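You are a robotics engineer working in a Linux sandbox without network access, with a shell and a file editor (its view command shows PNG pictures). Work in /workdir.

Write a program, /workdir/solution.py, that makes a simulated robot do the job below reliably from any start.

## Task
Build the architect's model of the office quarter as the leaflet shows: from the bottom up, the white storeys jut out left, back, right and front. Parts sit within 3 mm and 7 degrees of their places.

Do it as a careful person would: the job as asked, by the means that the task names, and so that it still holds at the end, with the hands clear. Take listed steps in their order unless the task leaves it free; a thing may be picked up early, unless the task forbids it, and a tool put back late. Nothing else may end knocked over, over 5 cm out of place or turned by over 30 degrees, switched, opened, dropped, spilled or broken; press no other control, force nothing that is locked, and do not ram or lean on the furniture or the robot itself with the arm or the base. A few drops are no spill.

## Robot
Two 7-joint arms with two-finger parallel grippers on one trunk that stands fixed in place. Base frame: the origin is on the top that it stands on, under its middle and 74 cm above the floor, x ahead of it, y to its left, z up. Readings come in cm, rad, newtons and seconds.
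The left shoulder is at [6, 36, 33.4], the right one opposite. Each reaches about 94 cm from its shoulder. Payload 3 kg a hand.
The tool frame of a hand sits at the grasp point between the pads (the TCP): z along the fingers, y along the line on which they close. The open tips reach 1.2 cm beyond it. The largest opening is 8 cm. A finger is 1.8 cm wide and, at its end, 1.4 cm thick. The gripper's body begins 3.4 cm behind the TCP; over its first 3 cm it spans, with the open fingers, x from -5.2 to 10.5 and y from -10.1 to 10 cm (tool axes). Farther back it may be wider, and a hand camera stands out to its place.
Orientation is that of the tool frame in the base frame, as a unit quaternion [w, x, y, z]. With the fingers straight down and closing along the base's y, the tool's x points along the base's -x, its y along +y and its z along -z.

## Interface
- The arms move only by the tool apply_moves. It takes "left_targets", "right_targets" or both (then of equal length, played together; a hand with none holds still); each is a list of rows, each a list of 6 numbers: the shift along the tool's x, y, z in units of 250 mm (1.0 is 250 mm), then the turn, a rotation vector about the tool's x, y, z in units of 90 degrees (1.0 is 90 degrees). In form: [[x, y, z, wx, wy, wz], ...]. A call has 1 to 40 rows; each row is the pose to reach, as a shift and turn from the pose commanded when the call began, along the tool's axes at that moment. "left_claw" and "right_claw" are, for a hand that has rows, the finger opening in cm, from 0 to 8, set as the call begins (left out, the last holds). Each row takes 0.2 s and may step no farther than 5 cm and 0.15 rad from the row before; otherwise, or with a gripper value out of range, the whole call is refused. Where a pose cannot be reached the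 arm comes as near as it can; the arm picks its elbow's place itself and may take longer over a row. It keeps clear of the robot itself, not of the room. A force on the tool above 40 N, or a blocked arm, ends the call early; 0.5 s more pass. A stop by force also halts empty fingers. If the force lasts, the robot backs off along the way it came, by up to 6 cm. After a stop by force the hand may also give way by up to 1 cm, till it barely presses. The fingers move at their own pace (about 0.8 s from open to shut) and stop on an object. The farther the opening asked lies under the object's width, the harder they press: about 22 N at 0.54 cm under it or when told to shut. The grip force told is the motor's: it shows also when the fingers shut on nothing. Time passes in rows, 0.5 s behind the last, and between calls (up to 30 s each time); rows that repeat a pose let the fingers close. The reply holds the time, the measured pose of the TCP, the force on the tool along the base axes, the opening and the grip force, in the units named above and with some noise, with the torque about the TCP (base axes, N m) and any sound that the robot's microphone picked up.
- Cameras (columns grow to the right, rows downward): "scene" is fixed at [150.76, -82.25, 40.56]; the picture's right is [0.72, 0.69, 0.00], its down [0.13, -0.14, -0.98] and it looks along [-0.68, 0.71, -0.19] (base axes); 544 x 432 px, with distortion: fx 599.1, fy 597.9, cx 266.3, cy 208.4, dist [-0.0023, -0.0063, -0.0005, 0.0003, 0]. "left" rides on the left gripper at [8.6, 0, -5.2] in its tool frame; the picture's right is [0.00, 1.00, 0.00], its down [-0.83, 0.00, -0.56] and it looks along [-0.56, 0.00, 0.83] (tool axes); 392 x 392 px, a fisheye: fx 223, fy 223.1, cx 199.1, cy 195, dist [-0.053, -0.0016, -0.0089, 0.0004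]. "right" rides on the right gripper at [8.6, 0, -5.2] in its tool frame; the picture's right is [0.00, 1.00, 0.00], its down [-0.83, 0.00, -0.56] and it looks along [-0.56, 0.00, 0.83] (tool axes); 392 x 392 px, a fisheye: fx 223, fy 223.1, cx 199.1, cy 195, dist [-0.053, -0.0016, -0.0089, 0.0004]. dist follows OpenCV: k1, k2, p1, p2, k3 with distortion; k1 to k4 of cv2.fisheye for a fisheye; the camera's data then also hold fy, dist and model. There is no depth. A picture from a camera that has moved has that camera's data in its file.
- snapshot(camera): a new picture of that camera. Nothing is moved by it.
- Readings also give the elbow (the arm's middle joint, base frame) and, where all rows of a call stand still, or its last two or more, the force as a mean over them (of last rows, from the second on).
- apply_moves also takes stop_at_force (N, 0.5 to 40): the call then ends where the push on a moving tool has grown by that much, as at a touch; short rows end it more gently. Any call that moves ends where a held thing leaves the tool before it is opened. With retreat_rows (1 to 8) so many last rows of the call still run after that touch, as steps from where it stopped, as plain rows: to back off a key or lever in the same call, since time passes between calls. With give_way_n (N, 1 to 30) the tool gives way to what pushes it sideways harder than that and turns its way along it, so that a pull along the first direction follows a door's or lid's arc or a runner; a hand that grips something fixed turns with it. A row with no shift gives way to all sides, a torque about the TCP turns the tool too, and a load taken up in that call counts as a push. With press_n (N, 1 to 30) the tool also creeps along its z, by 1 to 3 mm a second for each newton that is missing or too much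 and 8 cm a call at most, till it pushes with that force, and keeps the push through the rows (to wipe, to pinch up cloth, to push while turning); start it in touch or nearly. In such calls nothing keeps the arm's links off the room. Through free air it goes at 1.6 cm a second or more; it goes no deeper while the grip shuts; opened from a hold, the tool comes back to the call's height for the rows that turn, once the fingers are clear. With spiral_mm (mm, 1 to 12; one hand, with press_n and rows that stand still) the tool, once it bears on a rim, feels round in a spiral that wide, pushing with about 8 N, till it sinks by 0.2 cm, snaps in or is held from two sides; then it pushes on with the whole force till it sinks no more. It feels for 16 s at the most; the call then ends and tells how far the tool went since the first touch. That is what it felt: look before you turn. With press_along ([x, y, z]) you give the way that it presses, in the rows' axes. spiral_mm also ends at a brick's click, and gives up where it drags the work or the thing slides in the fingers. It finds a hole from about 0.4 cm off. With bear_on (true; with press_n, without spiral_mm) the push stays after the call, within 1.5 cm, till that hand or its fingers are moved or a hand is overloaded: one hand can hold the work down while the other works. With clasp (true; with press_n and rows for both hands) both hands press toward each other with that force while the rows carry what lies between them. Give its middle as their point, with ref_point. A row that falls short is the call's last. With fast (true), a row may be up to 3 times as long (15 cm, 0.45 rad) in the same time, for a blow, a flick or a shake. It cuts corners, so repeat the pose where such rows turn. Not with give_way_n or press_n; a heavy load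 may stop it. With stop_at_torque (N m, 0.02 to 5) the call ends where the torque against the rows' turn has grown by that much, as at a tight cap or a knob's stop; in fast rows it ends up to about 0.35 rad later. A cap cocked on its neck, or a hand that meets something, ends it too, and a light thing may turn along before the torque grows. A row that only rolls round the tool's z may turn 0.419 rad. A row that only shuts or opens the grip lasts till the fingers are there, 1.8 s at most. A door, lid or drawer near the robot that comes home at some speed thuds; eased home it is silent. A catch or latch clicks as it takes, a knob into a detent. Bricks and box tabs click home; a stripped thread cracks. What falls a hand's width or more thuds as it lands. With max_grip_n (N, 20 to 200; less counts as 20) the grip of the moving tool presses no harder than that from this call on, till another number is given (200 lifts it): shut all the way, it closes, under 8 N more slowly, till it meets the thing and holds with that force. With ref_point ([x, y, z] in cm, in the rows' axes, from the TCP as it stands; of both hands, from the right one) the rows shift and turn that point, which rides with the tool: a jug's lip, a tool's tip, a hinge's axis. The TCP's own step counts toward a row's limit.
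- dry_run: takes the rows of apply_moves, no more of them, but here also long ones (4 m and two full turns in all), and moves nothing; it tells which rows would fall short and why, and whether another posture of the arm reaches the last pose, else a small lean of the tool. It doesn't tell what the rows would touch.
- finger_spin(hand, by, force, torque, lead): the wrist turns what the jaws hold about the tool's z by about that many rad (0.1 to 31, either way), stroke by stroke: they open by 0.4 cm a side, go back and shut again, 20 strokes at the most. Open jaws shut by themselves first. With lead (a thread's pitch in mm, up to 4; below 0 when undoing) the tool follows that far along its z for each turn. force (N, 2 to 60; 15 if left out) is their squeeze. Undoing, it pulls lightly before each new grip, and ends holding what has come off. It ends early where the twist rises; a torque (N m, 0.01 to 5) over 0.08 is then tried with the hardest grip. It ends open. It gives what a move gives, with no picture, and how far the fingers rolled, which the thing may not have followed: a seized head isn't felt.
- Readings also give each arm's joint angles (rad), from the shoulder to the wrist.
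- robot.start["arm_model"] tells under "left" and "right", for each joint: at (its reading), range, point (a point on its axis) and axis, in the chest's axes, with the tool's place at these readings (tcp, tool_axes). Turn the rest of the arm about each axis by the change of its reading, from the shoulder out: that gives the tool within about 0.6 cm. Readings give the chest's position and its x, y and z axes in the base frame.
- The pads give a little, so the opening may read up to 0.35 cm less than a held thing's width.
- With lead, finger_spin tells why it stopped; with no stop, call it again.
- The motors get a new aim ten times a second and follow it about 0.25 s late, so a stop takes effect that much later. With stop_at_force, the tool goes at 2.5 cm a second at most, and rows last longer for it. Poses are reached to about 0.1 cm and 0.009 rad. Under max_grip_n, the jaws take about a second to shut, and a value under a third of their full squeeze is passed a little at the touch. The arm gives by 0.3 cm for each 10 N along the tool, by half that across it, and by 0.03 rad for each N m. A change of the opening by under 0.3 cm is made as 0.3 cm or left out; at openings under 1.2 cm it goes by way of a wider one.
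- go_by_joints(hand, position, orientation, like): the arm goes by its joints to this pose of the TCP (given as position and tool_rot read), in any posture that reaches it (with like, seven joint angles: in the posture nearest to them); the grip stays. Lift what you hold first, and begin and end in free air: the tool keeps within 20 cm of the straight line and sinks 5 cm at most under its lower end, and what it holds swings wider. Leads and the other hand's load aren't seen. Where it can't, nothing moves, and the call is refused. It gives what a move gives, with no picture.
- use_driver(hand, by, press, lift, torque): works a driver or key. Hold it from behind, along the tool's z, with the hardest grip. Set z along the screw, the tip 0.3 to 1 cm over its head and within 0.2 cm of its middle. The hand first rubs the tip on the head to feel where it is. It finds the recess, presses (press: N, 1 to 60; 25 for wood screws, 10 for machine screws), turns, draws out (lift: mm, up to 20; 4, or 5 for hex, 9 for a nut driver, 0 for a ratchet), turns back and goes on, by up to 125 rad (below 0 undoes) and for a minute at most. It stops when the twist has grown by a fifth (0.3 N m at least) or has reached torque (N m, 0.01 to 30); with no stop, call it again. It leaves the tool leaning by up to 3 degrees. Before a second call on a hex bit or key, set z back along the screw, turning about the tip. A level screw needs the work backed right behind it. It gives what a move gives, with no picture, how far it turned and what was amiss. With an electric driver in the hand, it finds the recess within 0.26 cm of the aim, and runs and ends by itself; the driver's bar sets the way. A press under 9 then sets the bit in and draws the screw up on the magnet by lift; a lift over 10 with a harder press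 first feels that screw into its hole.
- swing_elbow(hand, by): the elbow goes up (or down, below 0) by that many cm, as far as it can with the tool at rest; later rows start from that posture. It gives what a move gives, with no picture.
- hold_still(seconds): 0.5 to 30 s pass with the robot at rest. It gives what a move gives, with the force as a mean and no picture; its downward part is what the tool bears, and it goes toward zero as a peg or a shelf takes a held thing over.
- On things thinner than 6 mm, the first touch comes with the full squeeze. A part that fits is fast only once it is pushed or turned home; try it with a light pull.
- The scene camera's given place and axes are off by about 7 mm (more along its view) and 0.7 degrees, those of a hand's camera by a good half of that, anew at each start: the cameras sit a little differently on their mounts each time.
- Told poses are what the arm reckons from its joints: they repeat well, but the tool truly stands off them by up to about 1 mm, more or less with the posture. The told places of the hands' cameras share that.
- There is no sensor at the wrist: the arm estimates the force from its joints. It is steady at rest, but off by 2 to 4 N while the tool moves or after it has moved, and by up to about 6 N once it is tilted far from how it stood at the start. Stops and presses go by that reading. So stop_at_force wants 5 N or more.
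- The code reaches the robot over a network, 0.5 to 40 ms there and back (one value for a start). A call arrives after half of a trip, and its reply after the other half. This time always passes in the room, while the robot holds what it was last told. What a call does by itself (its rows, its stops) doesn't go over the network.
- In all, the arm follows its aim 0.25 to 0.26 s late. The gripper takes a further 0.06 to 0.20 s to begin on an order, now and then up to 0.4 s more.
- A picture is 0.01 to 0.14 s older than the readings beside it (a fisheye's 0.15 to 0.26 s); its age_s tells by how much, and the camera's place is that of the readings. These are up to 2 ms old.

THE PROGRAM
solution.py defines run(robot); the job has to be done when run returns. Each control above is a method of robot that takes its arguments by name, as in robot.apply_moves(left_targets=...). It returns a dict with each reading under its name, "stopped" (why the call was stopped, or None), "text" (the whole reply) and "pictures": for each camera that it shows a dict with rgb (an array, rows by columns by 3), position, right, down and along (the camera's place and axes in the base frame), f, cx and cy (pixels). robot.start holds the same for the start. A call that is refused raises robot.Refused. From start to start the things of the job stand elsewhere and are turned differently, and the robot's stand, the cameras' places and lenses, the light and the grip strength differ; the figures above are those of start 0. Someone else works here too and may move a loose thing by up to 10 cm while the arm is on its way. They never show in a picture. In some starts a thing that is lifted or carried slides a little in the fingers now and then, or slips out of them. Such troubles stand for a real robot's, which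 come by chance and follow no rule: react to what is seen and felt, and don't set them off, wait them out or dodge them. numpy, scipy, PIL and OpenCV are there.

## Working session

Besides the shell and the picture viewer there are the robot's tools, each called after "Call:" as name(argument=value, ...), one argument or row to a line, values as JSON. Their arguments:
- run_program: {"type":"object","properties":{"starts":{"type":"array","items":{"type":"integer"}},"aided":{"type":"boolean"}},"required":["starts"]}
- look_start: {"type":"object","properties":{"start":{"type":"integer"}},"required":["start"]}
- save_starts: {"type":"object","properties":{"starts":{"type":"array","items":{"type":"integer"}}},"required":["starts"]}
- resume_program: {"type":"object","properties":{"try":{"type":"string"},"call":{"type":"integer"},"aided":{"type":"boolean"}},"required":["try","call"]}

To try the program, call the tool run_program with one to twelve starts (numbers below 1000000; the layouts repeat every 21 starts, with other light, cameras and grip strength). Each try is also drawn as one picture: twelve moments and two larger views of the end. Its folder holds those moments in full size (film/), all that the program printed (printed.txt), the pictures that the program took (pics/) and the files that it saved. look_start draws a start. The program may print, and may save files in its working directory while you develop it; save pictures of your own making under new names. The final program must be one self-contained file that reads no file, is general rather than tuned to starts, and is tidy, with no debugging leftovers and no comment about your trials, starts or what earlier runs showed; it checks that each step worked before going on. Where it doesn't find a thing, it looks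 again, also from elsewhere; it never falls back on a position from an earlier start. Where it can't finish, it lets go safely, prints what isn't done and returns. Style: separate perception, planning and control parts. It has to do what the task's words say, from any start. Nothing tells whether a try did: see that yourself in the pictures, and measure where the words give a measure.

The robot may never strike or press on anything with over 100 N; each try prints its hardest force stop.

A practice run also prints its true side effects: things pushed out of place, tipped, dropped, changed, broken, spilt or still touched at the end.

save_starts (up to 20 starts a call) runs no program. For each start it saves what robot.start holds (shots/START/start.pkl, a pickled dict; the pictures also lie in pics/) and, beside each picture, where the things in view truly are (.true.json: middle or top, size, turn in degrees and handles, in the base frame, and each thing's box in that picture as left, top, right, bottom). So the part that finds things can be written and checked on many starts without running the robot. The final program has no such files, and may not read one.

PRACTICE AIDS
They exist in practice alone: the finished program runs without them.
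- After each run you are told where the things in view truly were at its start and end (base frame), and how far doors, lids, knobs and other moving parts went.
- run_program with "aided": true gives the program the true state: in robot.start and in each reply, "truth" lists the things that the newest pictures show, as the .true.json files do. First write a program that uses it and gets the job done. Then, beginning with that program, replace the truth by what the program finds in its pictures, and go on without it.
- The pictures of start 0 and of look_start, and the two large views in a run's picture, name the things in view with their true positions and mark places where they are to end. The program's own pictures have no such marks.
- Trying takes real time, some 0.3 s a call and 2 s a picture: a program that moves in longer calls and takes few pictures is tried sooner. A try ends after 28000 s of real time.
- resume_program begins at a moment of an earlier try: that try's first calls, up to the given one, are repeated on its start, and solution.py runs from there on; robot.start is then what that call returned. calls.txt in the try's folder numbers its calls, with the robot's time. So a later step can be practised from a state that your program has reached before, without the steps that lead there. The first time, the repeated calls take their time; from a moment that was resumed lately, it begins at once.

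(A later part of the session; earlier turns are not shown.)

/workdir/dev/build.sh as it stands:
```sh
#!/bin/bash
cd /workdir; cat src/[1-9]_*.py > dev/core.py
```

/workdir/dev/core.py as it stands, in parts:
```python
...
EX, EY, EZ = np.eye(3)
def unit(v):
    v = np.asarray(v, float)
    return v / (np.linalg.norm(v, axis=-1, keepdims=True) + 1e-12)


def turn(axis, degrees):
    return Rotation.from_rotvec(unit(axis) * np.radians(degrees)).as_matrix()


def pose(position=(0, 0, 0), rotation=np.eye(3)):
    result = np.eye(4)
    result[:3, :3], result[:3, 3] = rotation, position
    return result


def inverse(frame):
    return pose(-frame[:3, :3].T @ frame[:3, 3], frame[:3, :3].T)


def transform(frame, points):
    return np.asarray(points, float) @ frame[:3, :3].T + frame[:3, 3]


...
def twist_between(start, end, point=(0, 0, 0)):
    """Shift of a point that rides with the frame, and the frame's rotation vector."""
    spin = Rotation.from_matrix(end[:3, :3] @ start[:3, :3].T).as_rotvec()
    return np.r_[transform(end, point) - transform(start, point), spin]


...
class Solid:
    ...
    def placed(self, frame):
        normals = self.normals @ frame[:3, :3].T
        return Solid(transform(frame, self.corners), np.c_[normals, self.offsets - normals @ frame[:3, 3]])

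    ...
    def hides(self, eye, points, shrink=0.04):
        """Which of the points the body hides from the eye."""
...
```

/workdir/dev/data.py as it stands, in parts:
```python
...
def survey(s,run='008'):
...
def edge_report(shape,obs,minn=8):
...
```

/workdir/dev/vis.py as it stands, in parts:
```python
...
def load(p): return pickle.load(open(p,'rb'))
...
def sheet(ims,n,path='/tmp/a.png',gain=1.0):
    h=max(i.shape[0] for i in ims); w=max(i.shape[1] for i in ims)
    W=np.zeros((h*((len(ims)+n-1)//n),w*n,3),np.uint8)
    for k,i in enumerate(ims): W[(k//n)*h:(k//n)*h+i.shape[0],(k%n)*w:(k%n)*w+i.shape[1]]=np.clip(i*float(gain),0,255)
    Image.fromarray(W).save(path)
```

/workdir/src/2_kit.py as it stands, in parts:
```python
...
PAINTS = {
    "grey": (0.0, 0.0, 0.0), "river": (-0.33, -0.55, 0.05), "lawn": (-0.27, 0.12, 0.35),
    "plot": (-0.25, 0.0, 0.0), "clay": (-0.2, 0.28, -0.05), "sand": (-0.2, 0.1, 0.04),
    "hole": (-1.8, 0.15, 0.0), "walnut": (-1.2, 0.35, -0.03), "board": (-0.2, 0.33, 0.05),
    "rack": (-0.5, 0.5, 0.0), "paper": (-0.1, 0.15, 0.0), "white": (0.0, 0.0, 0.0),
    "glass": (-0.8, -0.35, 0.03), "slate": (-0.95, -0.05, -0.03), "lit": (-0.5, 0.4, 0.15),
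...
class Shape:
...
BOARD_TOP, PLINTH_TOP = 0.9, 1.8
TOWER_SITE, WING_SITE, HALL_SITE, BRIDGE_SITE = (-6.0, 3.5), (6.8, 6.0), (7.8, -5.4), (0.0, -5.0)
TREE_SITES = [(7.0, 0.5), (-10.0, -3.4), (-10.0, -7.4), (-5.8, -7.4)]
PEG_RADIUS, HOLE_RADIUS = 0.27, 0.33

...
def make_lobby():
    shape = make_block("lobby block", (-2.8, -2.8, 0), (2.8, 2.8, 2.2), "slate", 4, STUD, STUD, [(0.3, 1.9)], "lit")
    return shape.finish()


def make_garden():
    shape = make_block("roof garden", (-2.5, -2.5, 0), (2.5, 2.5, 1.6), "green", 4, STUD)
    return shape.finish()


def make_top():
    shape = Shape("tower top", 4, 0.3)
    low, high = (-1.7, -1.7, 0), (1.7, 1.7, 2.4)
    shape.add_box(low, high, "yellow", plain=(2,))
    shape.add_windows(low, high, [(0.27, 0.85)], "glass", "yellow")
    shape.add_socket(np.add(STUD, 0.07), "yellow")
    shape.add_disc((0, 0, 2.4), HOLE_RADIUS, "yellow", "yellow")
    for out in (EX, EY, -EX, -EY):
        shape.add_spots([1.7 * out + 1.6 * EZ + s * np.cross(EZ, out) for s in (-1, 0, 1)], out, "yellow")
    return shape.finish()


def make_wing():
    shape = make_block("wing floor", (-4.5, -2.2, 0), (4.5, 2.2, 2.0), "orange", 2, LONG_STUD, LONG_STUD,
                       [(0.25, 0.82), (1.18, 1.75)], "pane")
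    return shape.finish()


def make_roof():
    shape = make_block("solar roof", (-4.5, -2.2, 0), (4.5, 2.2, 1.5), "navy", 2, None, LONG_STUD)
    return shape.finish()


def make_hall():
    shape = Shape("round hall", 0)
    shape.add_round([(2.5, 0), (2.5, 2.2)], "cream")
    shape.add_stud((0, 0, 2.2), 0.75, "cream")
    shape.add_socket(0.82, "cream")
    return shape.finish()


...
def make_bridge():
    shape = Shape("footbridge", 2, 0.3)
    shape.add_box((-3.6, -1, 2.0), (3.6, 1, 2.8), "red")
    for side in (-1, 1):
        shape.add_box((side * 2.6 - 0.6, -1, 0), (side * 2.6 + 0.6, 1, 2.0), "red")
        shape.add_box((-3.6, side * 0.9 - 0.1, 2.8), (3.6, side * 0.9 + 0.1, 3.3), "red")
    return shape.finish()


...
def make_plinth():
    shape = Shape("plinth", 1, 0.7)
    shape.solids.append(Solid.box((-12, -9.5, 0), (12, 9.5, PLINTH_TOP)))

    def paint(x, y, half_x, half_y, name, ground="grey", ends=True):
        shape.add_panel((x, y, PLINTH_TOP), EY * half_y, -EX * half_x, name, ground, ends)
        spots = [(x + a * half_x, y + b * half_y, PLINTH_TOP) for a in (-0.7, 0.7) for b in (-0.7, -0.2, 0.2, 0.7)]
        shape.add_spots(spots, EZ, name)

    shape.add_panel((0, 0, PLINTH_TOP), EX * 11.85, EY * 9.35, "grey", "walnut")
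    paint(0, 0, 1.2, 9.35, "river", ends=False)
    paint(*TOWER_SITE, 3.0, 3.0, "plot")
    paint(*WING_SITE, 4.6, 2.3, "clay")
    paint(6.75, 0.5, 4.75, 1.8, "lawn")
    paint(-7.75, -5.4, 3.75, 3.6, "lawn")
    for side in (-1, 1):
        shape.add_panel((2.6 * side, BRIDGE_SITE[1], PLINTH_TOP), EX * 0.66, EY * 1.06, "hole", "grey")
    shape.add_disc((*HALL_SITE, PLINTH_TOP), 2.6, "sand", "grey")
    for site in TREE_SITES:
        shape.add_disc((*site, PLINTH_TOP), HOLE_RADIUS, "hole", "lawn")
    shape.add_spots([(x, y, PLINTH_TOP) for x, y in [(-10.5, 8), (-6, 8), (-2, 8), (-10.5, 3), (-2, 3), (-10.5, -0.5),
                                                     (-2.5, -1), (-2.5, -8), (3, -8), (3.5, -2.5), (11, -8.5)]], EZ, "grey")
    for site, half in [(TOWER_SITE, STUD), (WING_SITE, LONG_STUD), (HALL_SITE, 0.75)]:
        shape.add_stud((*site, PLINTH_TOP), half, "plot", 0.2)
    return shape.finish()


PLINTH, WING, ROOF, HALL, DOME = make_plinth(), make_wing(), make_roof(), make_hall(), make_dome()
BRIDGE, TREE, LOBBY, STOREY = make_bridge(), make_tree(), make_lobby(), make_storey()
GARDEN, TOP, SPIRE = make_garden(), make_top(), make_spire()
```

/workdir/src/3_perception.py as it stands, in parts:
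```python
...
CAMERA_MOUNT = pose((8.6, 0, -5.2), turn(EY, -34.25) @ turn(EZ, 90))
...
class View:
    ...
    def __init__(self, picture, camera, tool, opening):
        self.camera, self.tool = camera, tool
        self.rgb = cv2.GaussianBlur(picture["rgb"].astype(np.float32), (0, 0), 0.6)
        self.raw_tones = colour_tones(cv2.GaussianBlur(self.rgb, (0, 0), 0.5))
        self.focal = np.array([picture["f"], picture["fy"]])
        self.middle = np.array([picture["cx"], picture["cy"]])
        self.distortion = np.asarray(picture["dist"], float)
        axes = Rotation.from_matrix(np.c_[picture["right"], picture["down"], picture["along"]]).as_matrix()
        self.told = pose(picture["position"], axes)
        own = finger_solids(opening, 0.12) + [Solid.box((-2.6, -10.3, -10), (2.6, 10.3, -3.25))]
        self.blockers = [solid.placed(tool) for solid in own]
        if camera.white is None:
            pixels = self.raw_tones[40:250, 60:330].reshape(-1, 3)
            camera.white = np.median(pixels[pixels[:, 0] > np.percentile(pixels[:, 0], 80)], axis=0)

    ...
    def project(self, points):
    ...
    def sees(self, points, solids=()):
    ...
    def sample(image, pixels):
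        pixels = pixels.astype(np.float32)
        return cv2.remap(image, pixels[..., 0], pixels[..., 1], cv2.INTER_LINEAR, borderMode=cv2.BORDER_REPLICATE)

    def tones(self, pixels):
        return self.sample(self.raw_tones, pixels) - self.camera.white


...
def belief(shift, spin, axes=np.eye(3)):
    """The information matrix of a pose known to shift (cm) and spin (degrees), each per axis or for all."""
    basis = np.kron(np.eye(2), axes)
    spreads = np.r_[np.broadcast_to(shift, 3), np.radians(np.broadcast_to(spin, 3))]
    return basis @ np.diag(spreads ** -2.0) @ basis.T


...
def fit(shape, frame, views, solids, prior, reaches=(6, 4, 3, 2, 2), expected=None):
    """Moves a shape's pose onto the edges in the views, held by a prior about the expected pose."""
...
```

View /tmp/a.png

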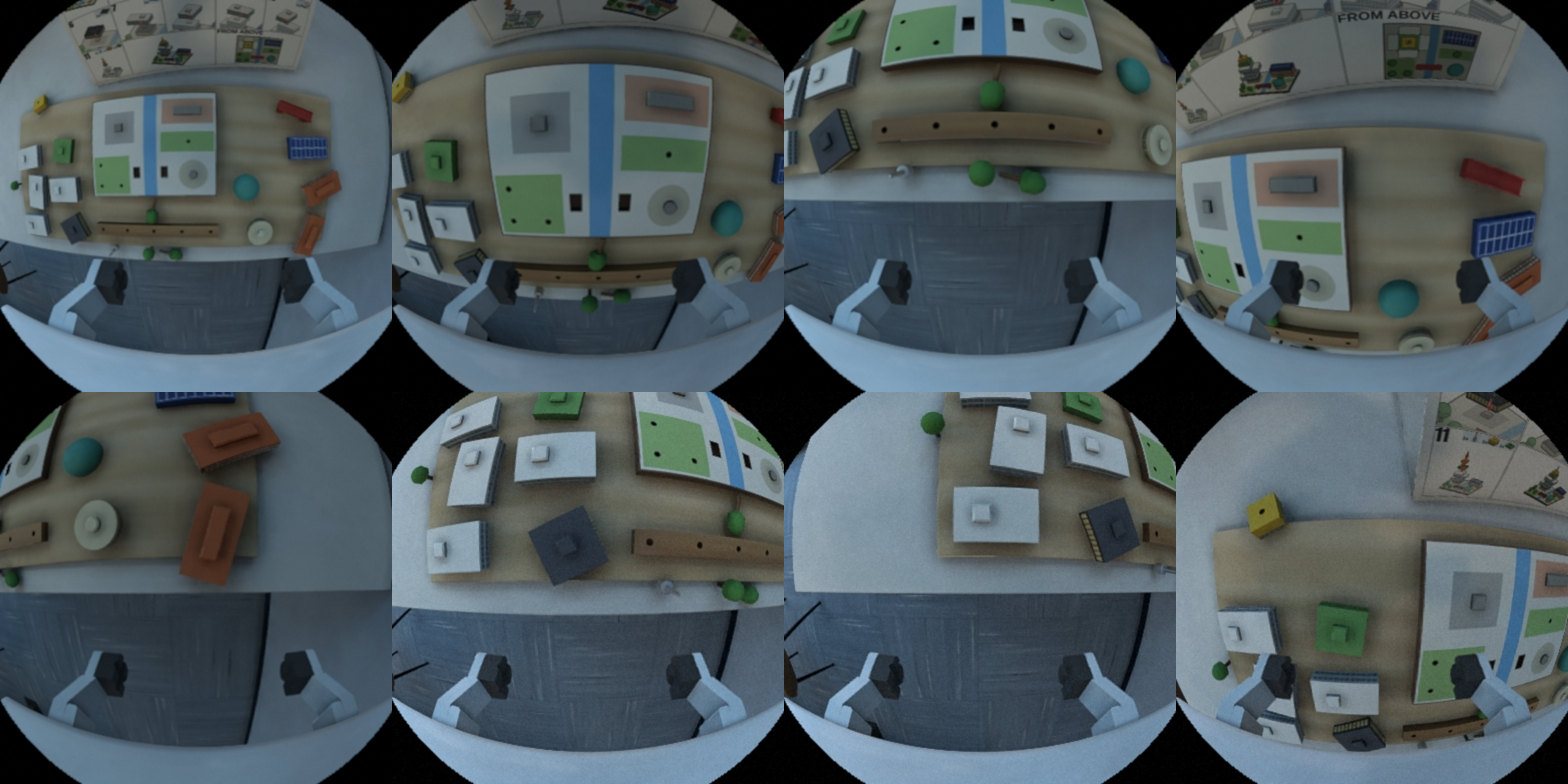

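```bash
cd /workdir; python - <<'E'
import re
s=open('src/2_kit.py').read()
s=s.replace('"river": (-0.33, -0.55, 0.05), "lawn": (-0.27, 0.12, 0.35),\n    "plot": (-0.25, 0.0, 0.0), "clay": (-0.2, 0.28, -0.05)','"river": (-0.29, -0.31, 0.07), "lawn": (-0.31, 0.09, 0.275),\n    "plot": (-0.26, -0.02, 0.0), "clay": (-0.29, 0.175, -0.05)')
s=s.replace('(-6.0, 3.5), (6.8, 6.0), (7.8, -5.4), (0.0, -5.0)','(-6.0, 3.5), (6.8, 6.0), (7.8, -5.5), (0.0, -5.0)')
s=s.replace('[(7.0, 0.5),','[(7.0, 0.4),').replace('paint(6.75, 0.5,','paint(6.75, 0.4,').replace('0.27, 0.33','0.27, 0.3').replace('EX * 0.66, EY * 1.06','EX * 0.65, EY * 1.05')
open('src/2_kit.py','w').write(s)
s=open('src/3_perception.py').read()
s=s.replace('''        self.told = pose(picture["position"], axes)
''','''        self.told = pose(tool[:3, 3], axes @ CAMERA_MOUNT[:3, :3].T) @ CAMERA_MOUNT
''')
open('src/3_perception.py','w').write(s)
s=open('dev/data.py').read()
s=re.sub(r"    if mode=='tool':.*\n","",s)
open('dev/data.py','w').write(s)
E
cat dev/t_pl.py; dev/build.sh; cd dev; cat > t_parts.py <<'E'
from data import *
NAMES={'lobby block':LOBBY,'jutting storey':STOREY,'roof garden':GARDEN,'tower top':TOP,'spire':SPIRE,'wing floor':WING,'solar roof':ROOF,'round hall':HALL,'dome':DOME,'footbridge':BRIDGE,'model tree':TREE}
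def white(V,P):
    g=PLINTH.spot_points[PLINTH.spot_paints==0]
    for cam in set(v.camera for v in V):
        s=[]
        for v in V:
            if v.camera is cam:
                p=transform(P,g); ok=v.sees(p)
                s+=list(v.sample(v.raw_tones,v.project(p)[None])[0][ok])
        cam.white=np.median(s,0)
def fit_truth(s):
    V,T,P,cams=survey(s); white(V,P)
    items=[]
    for t in T:
        if t['name'] in NAMES and t['tilt']==0:
            sh=NAMES[t['name']]; R=turn(EZ,t['yaw']); c=np.array(t['centre']); z=t['foot_top_z'][0]
            f=pose(c-R@sh.centre,R); f[2,3]=z
            items.append([sh,f])
    out=[]
    for i,(sh,f) in enumerate(items):
        sol=[x.placed(g) for j,(o,g) in enumerate(items) if j!=i for x in o.solids]+[x.placed(P) for x in PLINTH.solids]
        c=transform(f,sh.centre)
        vs=sorted([v for v in V if v.sees(c[None])[0]],key=lambda v:np.linalg.norm(v.eye-c))[:8]
        r=fit(sh,f,vs,sol,belief((.2,.2,.03),(.2,.2,3)),(3,2,2))
        out.append((sh,f,r,vs,sol))
    return V,P,out
if __name__=='__main__':
    OBS={};TON={}
    for s in (0,7,8,10,15,16):
        V,P,out=fit_truth(s)
        print(s,' '.join('%s %.2f/%.2f(%.2f)'%(sh.name[:4],r.edges,r.colour,np.linalg.norm(twist_between(f,r.frame,sh.centre)[:3])) for sh,f,r,vs,sol in out))
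        for sh,f,r,vs,sol in out:
            for v in vs:
                OBS.setdefault(sh,[]).append((r.frame,v,sol))
                eye=transform(inverse(r.frame),v.eye)
                facing=np.sum(sh.spot_normals*unit(eye-sh.spot_points),1)>.4
                facing&=~np.any([x.hides(eye,sh.spot_points) for x in sh.solids],axis=0)
                p=transform(r.frame,sh.spot_points); facing&=v.sees(p,sol)
                t=v.tones(v.project(p)[None])[0]
                for k,up,tt in zip(sh.spot_paints[facing],sh.spot_normals[facing,2]>.5,t[facing]): TON.setdefault((list(PAINTS)[k],bool(up)),[]).append(np.r_[s,tt])
    for k,r in sorted(TON.items()):
        r=np.array(r); print(k,len(r),np.median(r[:,1:],0),'sd',r[:,1:].std(0),'per start',' '.join('%.2f,%.2f'%tuple(np.median(r[r[:,0]==s,2:],0)) for s in np.unique(r[:,0])))
    for sh,obs in OBS.items():
        print(sh.name); edge_report(sh,obs,40)
E
python t_parts.py
```

```text
from data import *
obs=[];cols={}
for s in (0,7,8,10,15,16):
    V,T,P,cams=survey(s)
    for v in V[:8]+[v for v in V if v.name[-5:] in('grid0','grid1')]:
        f=fit(PLINTH,P,[v],[],belief(.1,.05),(2,2)); obs.append((f.frame,v,[]))
    for v in V[:8]+V[10:12]:
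        pts=transform(P,PLINTH.spot_points); ok=v.sees(pts); t=v.sample(v.raw_tones,v.project(pts)[None])[0]
        g=np.median(t[ok&(PLINTH.spot_paints==0)],0)
        if s in(0,7): print(s,v.name,g)
        for i in set(PLINTH.spot_paints): 
            k=ok&(PLINTH.spot_paints==i)
            if k.any(): cols.setdefault(i,[]).append(np.median(t[k],0)-g)
for i,c in cols.items(): print(list(PAINTS)[i],np.mean(c,0),np.std(c,0))
edge_report(PLINTH,obs,30)
# discs
for site,r in [(HALL_SITE,2.6)]+[(t,HOLE_RADIUS) for t in TREE_SITES]:
    R=[]
    for fr,v,_ in obs:
        m=match_edges(PLINTH,fr,v,[],3); loc=transform(inverse(fr),m.points); g=m.gradients@fr[:3,:3]
        d=loc[:,:2]-site; k=(abs(np.linalg.norm(d,axis=1)-r)<.01)&(m.clarity>.3)&(abs(m.offsets)<1.8)
        R.append(np.c_[g[k,:2],np.sum(g[k,:2]*unit(d[k]),1),m.offsets[k]])
    R=np.vstack(R); print(site,np.linalg.lstsq(R[:,:3],R[:,3],rcond=None)[0])
0 lobb 0.50/0.96(0.05) stor 0.45/0.98(0.07) stor 0.46/0.97(0.05) stor 0.53/0.97(0.07) stor 0.44/0.97(0.09) roof 0.46/0.69(0.05) spir 0.45/0.87(0.05) wing 0.33/0.53(0.06) wing 0.32/0.57(0.07) sola 0.36/0.55(0.09) roun 0.36/0.74(0.05) dome 0.41/0.63(0.06) foot 0.40/0.57(0.01) tree 0.50/0.54(0.08)
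7 lobb 0.48/0.96(0.01) stor 0.50/0.98(0.02) stor 0.49/0.98(0.02) stor 0.56/0.97(0.03) stor 0.46/0.97(0.02) roof 0.50/0.69(0.02) towe 0.28/0.37(0.05) wing 0.31/0.57(0.05) wing 0.34/0.59(0.05) sola 0.43/0.58(0.09) foot 0.38/0.55(0.03)
8 lobb 0.48/0.97(0.11) stor 0.47/0.96(0.04) stor 0.46/0.97(0.03) stor 0.54/0.97(0.13) stor 0.42/0.96(0.12) roof 0.43/0.68(0.11) towe 0.24/0.35(0.07) spir 0.35/0.80(0.04) wing 0.28/0.58(0.07) wing 0.30/0.62(0.05) sola 0.37/0.53(0.01) roun 0.43/0.78(0.03) dome 0.45/0.62(0.03)
10 lobb 0.50/0.95(0.08) stor 0.51/0.93(0.09) stor 0.48/0.95(0.08) stor 0.52/0.94(0.06) stor 0.49/0.93(0.10) roof 0.50/0.69(0.08) wing 0.32/0.51(0.09) wing 0.33/0.54(0.06) sola 0.45/0.60(0.07) roun 0.42/0.68(0.06) dome 0.49/0.65(0.04) foot 0.39/0.56(0.03)
15 lobb 0.49/0.97(0.03) stor 0.49/0.98(0.06) stor 0.46/0.98(0.03) stor 0.49/0.98(0.07) stor 0.45/0.98(0.01) roof 0.45/0.68(0.05) towe 0.29/0.38(0.03) wing 0.36/0.59(0.07) wing 0.34/0.61(0.08) sola 0.39/0.57(0.14) roun 0.44/0.76(0.12) dome 0.46/0.62(0.13) foot 0.40/0.57(0.07)
16 stor 0.43/0.95(0.04) stor 0.42/0.97(0.03) stor 0.53/0.95(0.04) stor 0.40/0.96(0.07) roof 0.44/0.72(0.05) wing 0.34/0.52(0.09) wing 0.33/0.59(0.12) sola 0.41/0.60(0.12) roun 0.40/0.72(0.10) dome 0.42/0.65(0.15) foot 0.37/0.54(0.15)
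('bark', False) 20 [-1.061  0.049  0.021] sd [0.313 0.032 0.061] per start 0.05,0.02
('cream', False) 150 [-0.922  0.099  0.052] sd [0.146 0.044 0.011] per start 0.10,0.06 0.12,0.05 0.08,0.06 0.10,0.05 0.09,0.05
('cream', True) 712 [-0.159  0.072  0.043] sd [0.098 0.029 0.007] per start 0.07,0.05 0.10,0.04 0.07,0.04 0.09,0.04 0.08,0.04
('green', False) 130 [-1.435  0.108  0.394] sd [0.156 0.039 0.021] per start 0.11,0.39 0.07,0.40 0.09,0.40 0.15,0.38 0.14,0.39 0.11,0.40
('green', True) 1046 [-0.604  0.049  0.394] sd [0.128 0.027 0.022] per start 0.06,0.39 0.05,0.40 0.05,0.39 0.06,0.40 0.04,0.39 0.05,0.40
('leaf', False) 57 [-1.054  0.015  0.489] sd [0.181 0.038 0.127] per start 0.02,0.49
('leaf', True) 56 [-0.817  0.02   0.518] sd [0.142 0.035 0.061] per start 0.02,0.52
('navy', False) 146 [-1.318 -0.328 -0.09 ] sd [0.118 0.044 0.014] per start -0.35,-0.09 -0.32,-0.10 -0.32,-0.09 -0.33,-0.08 -0.34,-0.10 -0.32,-0.09
('navy', True) 1051 [-0.754 -0.321 -0.093] sd [0.178 0.075 0.015] per start -0.31,-0.09 -0.33,-0.09 -0.30,-0.09 -0.34,-0.09 -0.32,-0.10 -0.35,-0.09
('orange', True) 1240 [-0.761  0.441 -0.114] sd [0.097 0.04  0.011] per start 0.44,-0.11 0.44,-0.12 0.45,-0.11 0.42,-0.11 0.46,-0.12 0.44,-0.11
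('red', False) 416 [-1.311  0.507 -0.397] sd [0.234 0.089 0.101] per start 0.51,-0.38 0.49,-0.41 0.50,-0.40 0.53,-0.40 0.52,-0.39
('red', True) 800 [-0.986  0.434 -0.408] sd [0.157 0.085 0.098] per start 0.44,-0.41 0.41,-0.41 0.44,-0.40 0.45,-0.41 0.43,-0.40
('slate', True) 820 [-0.91  -0.067 -0.034] sd [0.116 0.028 0.008] per start -0.08,-0.03 -0.07,-0.03 -0.04,-0.04 -0.07,-0.03 -0.06,-0.04
('steel', False) 109 [-0.575  0.086  0.006] sd [0.112 0.05  0.017] per start 0.03,0.00 0.10,0.01
('steel', True) 79 [-0.416 -0.002 -0.018] sd [0.126 0.034 0.006] per start -0.01,-0.02 0.01,-0.02
('teal', False) 350 [-1.013 -0.24   0.303] sd [0.183 0.077 0.041] per start -0.22,0.30 -0.24,0.29 -0.25,0.30 -0.22,0.31 -0.27,0.30
('teal', True) 1344 [-0.626 -0.302  0.321] sd [0.143 0.043 0.022] per start -0.30,0.32 -0.30,0.32 -0.31,0.33 -0.29,0.32 -0.32,0.32
('white', True) 4599 [ 0.044 -0.018 -0.005] sd [0.097 0.023 0.006] per start -0.01,-0.01 -0.02,-0.01 -0.01,-0.01 -0.02,-0.01 -0.02,-0.00 -0.02,-0.00
('yellow', False) 63 [-1.059  0.525  0.349] sd [0.133 0.053 0.031] per start 0.51,0.33 0.52,0.34 0.57,0.36
('yellow', True) 190 [-0.437  0.465  0.321] sd [0.355 0.089 0.069] per start 0.47,0.32 0.44,0.30 0.49,0.32
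lobby block
  along x at -2.8 0.3 lit n 82 corr [0.008 0.124]
  along x at -2.8 1.9 lit n 105 corr [-0.086 -0.098]
  along x at -2.8 2.2 slate n 222 corr [0.003 0.03 ]
  along x at 2.8 0.3 lit n 160 corr [-0.003  0.06 ]
  along x at 2.8 1.9 lit n 186 corr [ 0.071 -0.111]
  along x at 2.8 2.2 slate n 265 corr [-0.001  0.001]
  along y at -2.8 0.3 lit n 100 corr [0.059 0.041]
  along y at -2.8 1.9 lit n 91 corr [-0.09 -0.08]
  along y at -2.8 2.2 slate n 317 corr [0.001 0.001]
  along y at 2.8 0.3 lit n 155 corr [-0.076  0.107]
  along y at 2.8 1.9 lit n 197 corr [ 0.048 -0.148]
  along y at 2.8 2.2 slate n 196 corr [-0.001  0.02 ]
  along z at 2.6 2.8 lit n 41 corr [-0.043  0.047]
  along z at 2.8 2.6 lit n 52 corr [ 0.047 -0.028]
storey
  along x at -2.5 0.28 glass n 364 corr [-0.071 -0.023]
  along x at -2.5 0.92 glass n 382 corr [-0.029  0.016]
  along x at -2.5 1.4 glass n 342 corr [-0.21   0.044]
  along x at -2.5 2.05 glass n 526 corr [0.029 0.239]
  along x at -2.5 2.4 white n 1676 corr [0.004 0.02 ]
  along x at 2.5 0.28 glass n 840 corr [ 0.015 -0.08 ]
  along x at 2.5 0.92 glass n 778 corr [0.045 0.044]
  along x at 2.5 1.4 glass n 819 corr [0.292 0.294]
  along x at 2.5 2.05 glass n 1105 corr [0.    0.274]
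  along x at 2.5 2.4 white n 1559 corr [0.003 0.015]
  along y at -2.5 0.28 glass n 376 corr [-0.019 -0.134]
  along y at -2.5 0.92 glass n 390 corr [-0.028  0.025]
  along y at -2.5 1.4 glass n 370 corr [-0.222  0.013]
  along y at -2.5 2.05 glass n 456 corr [0.017 0.265]
  along y at -2.5 2.4 white n 1066 corr [0.001 0.029]
  along y at 5.1 0.28 glass n 593 corr [ 0.054 -0.071]
  along y at 5.1 0.92 glass n 538 corr [0.044 0.046]
  along y at 5.1 1.4 glass n 488 corr [0.024 0.015]
  along y at 5.1 2.05 glass n 625 corr [-0.009  0.295]
  along y at 5.1 2.4 white n 923 corr [0.007 0.009]
  along z at -2.5 -2.5 white n 96 corr [0.032 0.052]
  along z at -2.5 -2.3 glass n 95 corr [-0.068 -0.066]
  along z at -2.5 2.3 glass n 87 corr [-0.087  0.041]
  along z at -2.5 2.5 white n 119 corr [ 0.024 -0.038]
  along z at -2.3 -2.5 glass n 85 corr [-0.083  0.015]
  along z at -2.3 2.5 glass n 114 corr [-0.065  0.066]
  along z at 4.9 -2.5 glass n 71 corr [ 0.086 -0.045]
  along z at 4.9 2.5 glass n 133 corr [0.078 0.055]
  along z at 5.1 -2.5 white n 153 corr [-0.004  0.054]
  along z at 5.1 -2.3 glass n 127 corr [ 0.049 -0.085]
  along z at 5.1 2.3 glass n 136 corr [0.04  0.108]
  along z at 5.1 2.5 white n 168 corr [-0.037 -0.024]
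roof garden
  along x at -2.5 0.0 green n 204 corr [-0.014 -0.011]
  along x at -2.5 1.6 green n 394 corr [-0.001  0.008]
  along x at 2.5 0.0 green n 164 corr [0.024 0.056]
  along x at 2.5 1.6 green n 397 corr [-0.001  0.012]
  along y at -2.5 0.0 green n 118 corr [-0.002  0.035]
  along y at -2.5 1.6 green n 463 corr [0.002 0.01 ]
  along y at 2.5 0.0 green n 295 corr [0.013 0.05 ]
  along y at 2.5 1.6 green n 442 corr [0.006 0.015]
  along z at -2.5 -2.5 green n 63 corr [ 0.031 -0.004]
  along z at -2.5 2.5 green n 51 corr [0.029 0.029]
  along z at 2.5 -2.5 green n 70 corr [-0.004  0.006]
  along z at 2.5 2.5 green n 84 corr [-0.019  0.002]
spire
wing floor
  along x at -2.2 0.25 pane n 215 corr [-0.02  -0.208]
  along x at -2.2 0.82 pane n 448 corr [0.012 0.307]
  along x at -2.2 1.18 pane n 219 corr [-0.024  0.041]
  along x at -2.2 1.75 pane n 513 corr [ 0.131 -0.038]
  along x at -2.2 2.0 orange n 935 corr [0.009 0.041]
  along x at 2.2 0.25 pane n 131 corr [ 0.125 -0.153]
  along x at 2.2 0.82 pane n 288 corr [-0.048  0.219]
  along x at 2.2 1.18 pane n 125 corr [-0.008  0.017]
  along x at 2.2 1.75 pane n 387 corr [-0.105  0.047]
  along x at 2.2 2.0 orange n 921 corr [0.001 0.006]
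  along y at -4.5 0.25 pane n 189 corr [ 0.064 -0.289]
  along y at -4.5 0.82 pane n 271 corr [0.085 0.227]
  along y at -4.5 1.18 pane n 205 corr [-0.009  0.025]
  along y at -4.5 1.75 pane n 295 corr [-0.012  0.023]
  along y at -4.5 2.0 orange n 356 corr [-0.014 -0.033]
  along y at 4.5 0.25 pane n 53 corr [ 0.106 -0.195]
  along y at 4.5 0.82 pane n 76 corr [-0.182  0.153]
  along y at 4.5 1.75 pane n 90 corr [-0.04   0.085]
  along y at 4.5 2.0 orange n 528 corr [-0.011  0.031]
  along z at -4.5 -2.2 orange n 43 corr [-0.007 -0.029]
  along z at -4.5 -2.0 pane n 49 corr [0.013 0.025]
  along z at -4.5 2.0 pane n 52 corr [ 0.028 -0.022]
  along z at -4.3 2.2 pane n 43 corr [-0.012  0.119]
solar roof
  along x at -2.2 0.0 navy n 117 corr [ 0.01 -0.05]
  along x at -2.2 1.5 navy n 646 corr [ 0.042 -0.014]
  along x at 2.2 0.0 navy n 394 corr [-0.001  0.007]
  along x at 2.2 1.5 navy n 672 corr [-0.047  0.099]
  along y at -4.5 0.0 navy n 240 corr [0.009 0.038]
  along y at -4.5 1.5 navy n 360 corr [-0.008  0.026]
  along y at 4.5 0.0 navy n 80 corr [0.019 0.059]
  along y at 4.5 1.5 navy n 299 corr [-0.032  0.057]
  along z at -4.5 2.2 navy n 60 corr [-0.007 -0.012]
round hall
dome
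footbridge
  along x at -1.0 0.0 red n 80 corr [0.099 0.08 ]
  along x at -1.0 2.0 red n 297 corr [0.004 0.056]
  along x at -1.0 3.3 red n 194 corr [ 0.026 -0.101]
  along x at -0.8 3.3 red n 163 corr [-0.114 -0.16 ]
  along x at 0.8 3.3 red n 114 corr [ 0.119 -0.134]
  along x at 1.0 2.0 red n 86 corr [-0.023  0.041]
  along x at 1.0 3.3 red n 198 corr [-0.042 -0.117]
  along y at -3.6 2.0 red n 89 corr [-0.013 -0.092]
  along y at -3.6 2.8 red n 77 corr [-0.006 -0.019]
  along y at -3.2 0.0 red n 95 corr [0.09  0.075]
  along y at 3.2 0.0 red n 60 corr [-0.081  0.083]
  along y at 3.6 2.0 red n 51 corr [ 0.007 -0.002]
  along y at 3.6 2.8 red n 129 corr [ 0.007 -0.02 ]
  along z at -3.2 -1.0 red n 68 corr [ 0.03  -0.003]
  along z at -3.2 1.0 red n 79 corr [ 0.029 -0.023]
  along z at -2.0 -1.0 red n 49 corr [-0.01   0.016]
  along z at 2.0 -1.0 red n 48 corr [-0.     0.026]
  along z at 3.2 -1.0 red n 50 corr [-0.004  0.011]
  along z at 3.2 1.0 red n 56 corr [-0.008 -0.018]
tree
tower top
  along x at -1.7 2.4 yellow n 144 corr [ 0.009 -0.002]
  along x at 1.7 2.4 yellow n 104 corr [-0.005  0.007]
  along y at -1.7 2.4 yellow n 163 corr [ 0.    -0.022]
  along y at 1.7 2.4 yellow n 69 corr [-0.005 -0.012]
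  along z at 1.7 -1.7 yellow n 46 corr [0.015 0.034]
```

```bash
cd /workdir/dev; ls ../runs/007_start39/*_0.pkl | xargs -n1 basename | tr '\n' ' '; python -c "
import vis,glob,os
fs=sorted(glob.glob('../runs/007_start39/*_0.pkl'))
ims=[]
for f in fs:
    d=vis.load(f); p=d['pic']; st=d['state']
    import numpy as np
    h=max(('left','right'),key=lambda h:np.linalg.norm(p['position']-st[h+'_position']))
    c=vis.project(p,np.array([st[h+'_position']]))[0].astype(int)
    x,y=np.clip(c-[70,50],0,252)
    ims.append(vis.up(p['rgb'][y:y+110,x:x+140],3))
vis.sheet(ims,4,gain=1.5)
"
```

```text
dome_0.pkl footbridge_0.pkl jutting storey_0.pkl lobby block_0.pkl model tree_0.pkl roof garden_0.pkl round hall_0.pkl solar roof_0.pkl spire_0.pkl tower top_0.pkl wing floor_0.pkl 
```

View /tmp/a.png

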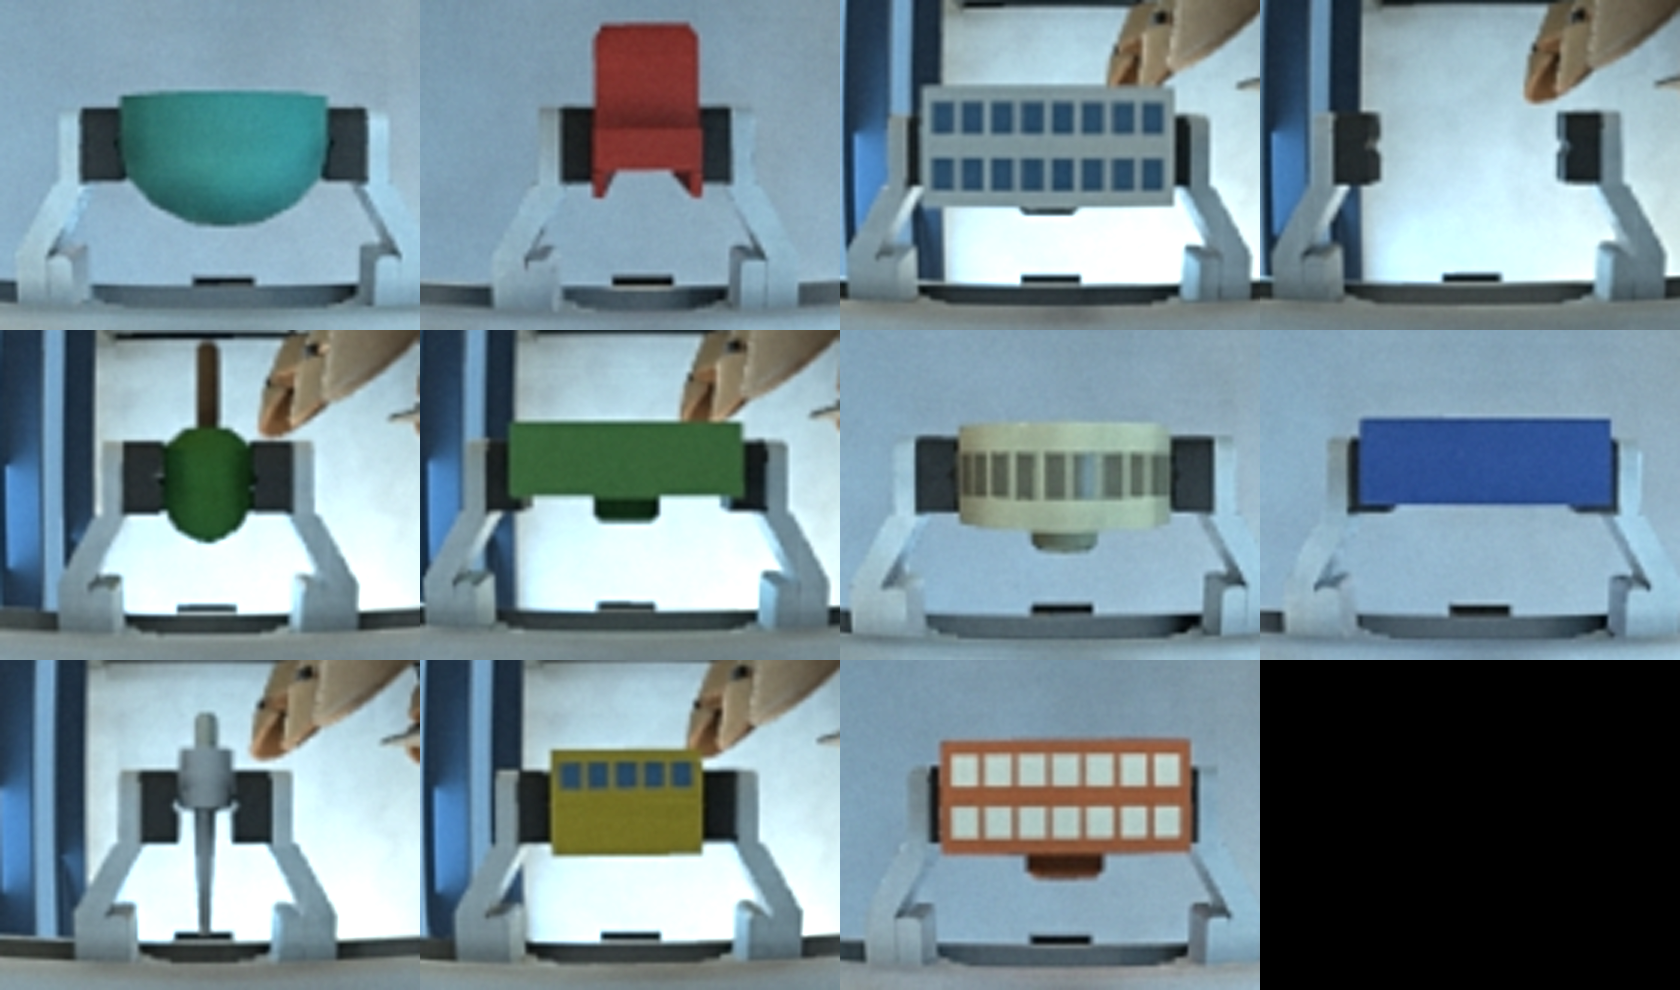

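```bash
cd /workdir
cd dev; cat > t_or.py <<'E'
from data import *
from t_parts import white
ims=[]
for s in (0,7,8,10,15,16):
    V,T,P,cams=survey(s); white(V,P)
    pickle.dump((V,T,P),open(f'/tmp/sv{s}.pkl','wb'))
    xs=np.arange(10,80,.2); ys=np.arange(-45,70,.2)
    G=np.stack(np.meshgrid(xs,ys,indexing='ij')+[np.full((len(xs),len(ys)),.9)],-1) if False else np.dstack([*np.meshgrid(xs,ys,indexing='ij'),np.full((len(xs),len(ys)),.9)])
    acc=0;W=0
    for v in V[8:10]:
        px=v.project(G); w=v.sees(G.reshape(-1,3)).reshape(G.shape[:2])/np.linalg.norm(G-v.eye,axis=2)**12
        acc=acc+v.sample(v.rgb,px)*w[...,None]; W=W+w
    ims.append((acc/(W[...,None]+1e-40)).clip(0,255))
    print(s,P[:3,3],np.degrees(np.arctan2(P[1,0],P[0,0])))
vis.sheet(ims,3,gain=1.3)
E
python t_or.py
```

```text
0 [49.022 12.75   0.913] 90.01284104391642
7 [49.005 12.825  0.914] 90.02635944156896
8 [44.075 18.523  0.872] 90.84556338522646
10 [47.571  9.219  0.879] -3.1179890517591518
15 [51.483  9.158  0.904] -91.20533195029316
16 [48.269 15.456  0.927] 90.02241284441442
```

View /tmp/a.png

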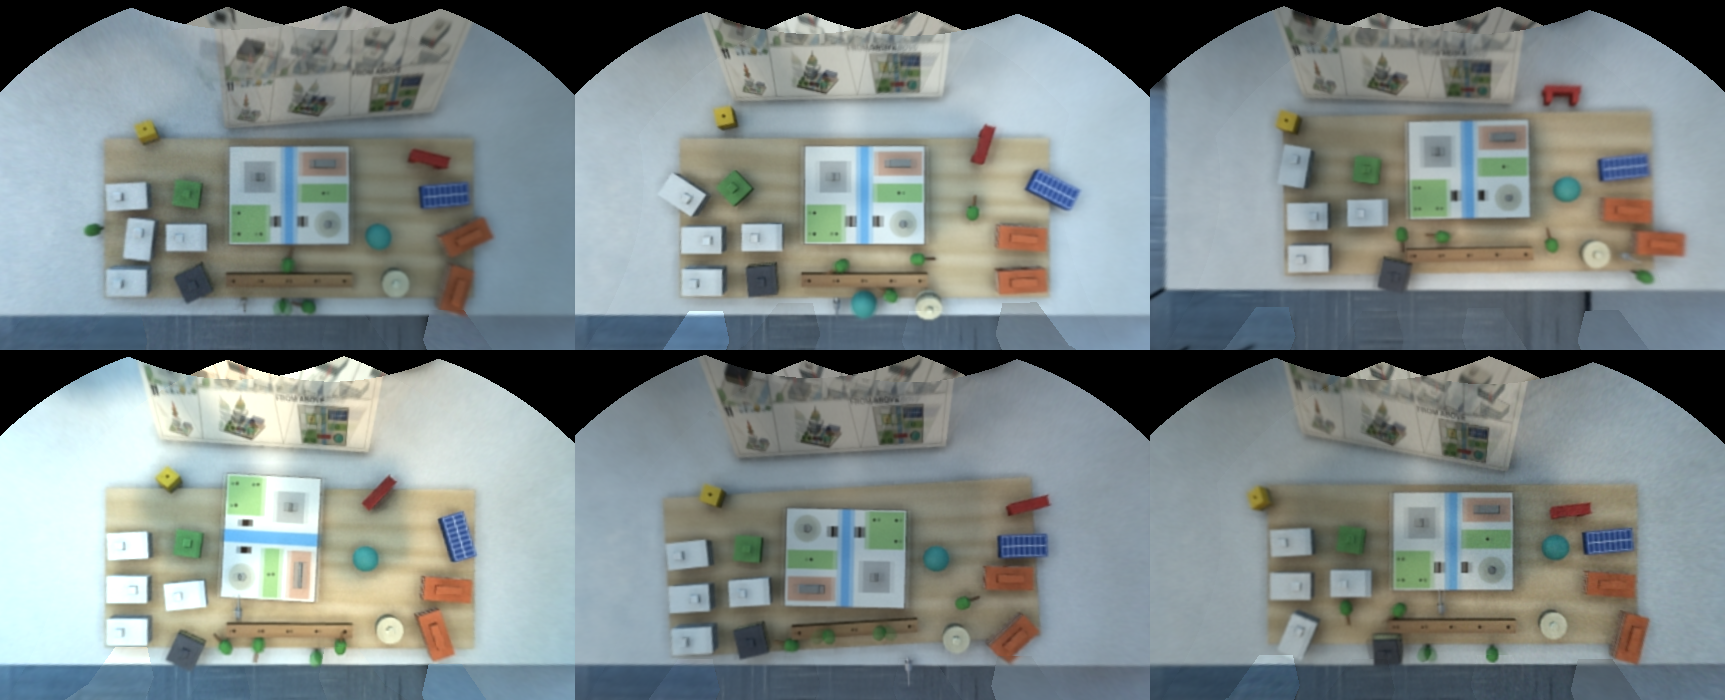

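```bash
cd /workdir/dev; cat > t_m.py <<'E'
from data import *
V,T,P=pickle.load(open('/tmp/sv7.pkl','rb'))
def ortho(v,o,ex,ey,w,h,res):
    u,t=np.meshgrid(np.arange(int(w/res))*res,np.arange(int(h/res))*res)
    G=np.array(o)+u[...,None]*np.array(ex)+t[...,None]*np.array(ey)
    return v.sample(v.pic['rgb'],v.project(G))
n={v.name:v for v in V}
ims=[]
for name in('left_grid2','left_cal2','left_cal1','right_cal1'):
    im=ortho(n[name],(62,-2,2.4),EY,EX,30,8,.02).copy()
    for k in range(30): cv2.line(im,(k*50,0),(k*50,8 if k%5 else 20),(255,0,0),1)
    for k in range(8): cv2.line(im,(0,k*50),(10,k*50),(255,0,0),1)
    ims.append(im)
vis.sheet(ims[:3],1,gain=1.2)
E
python t_m.py
```

```text
(no output)
```

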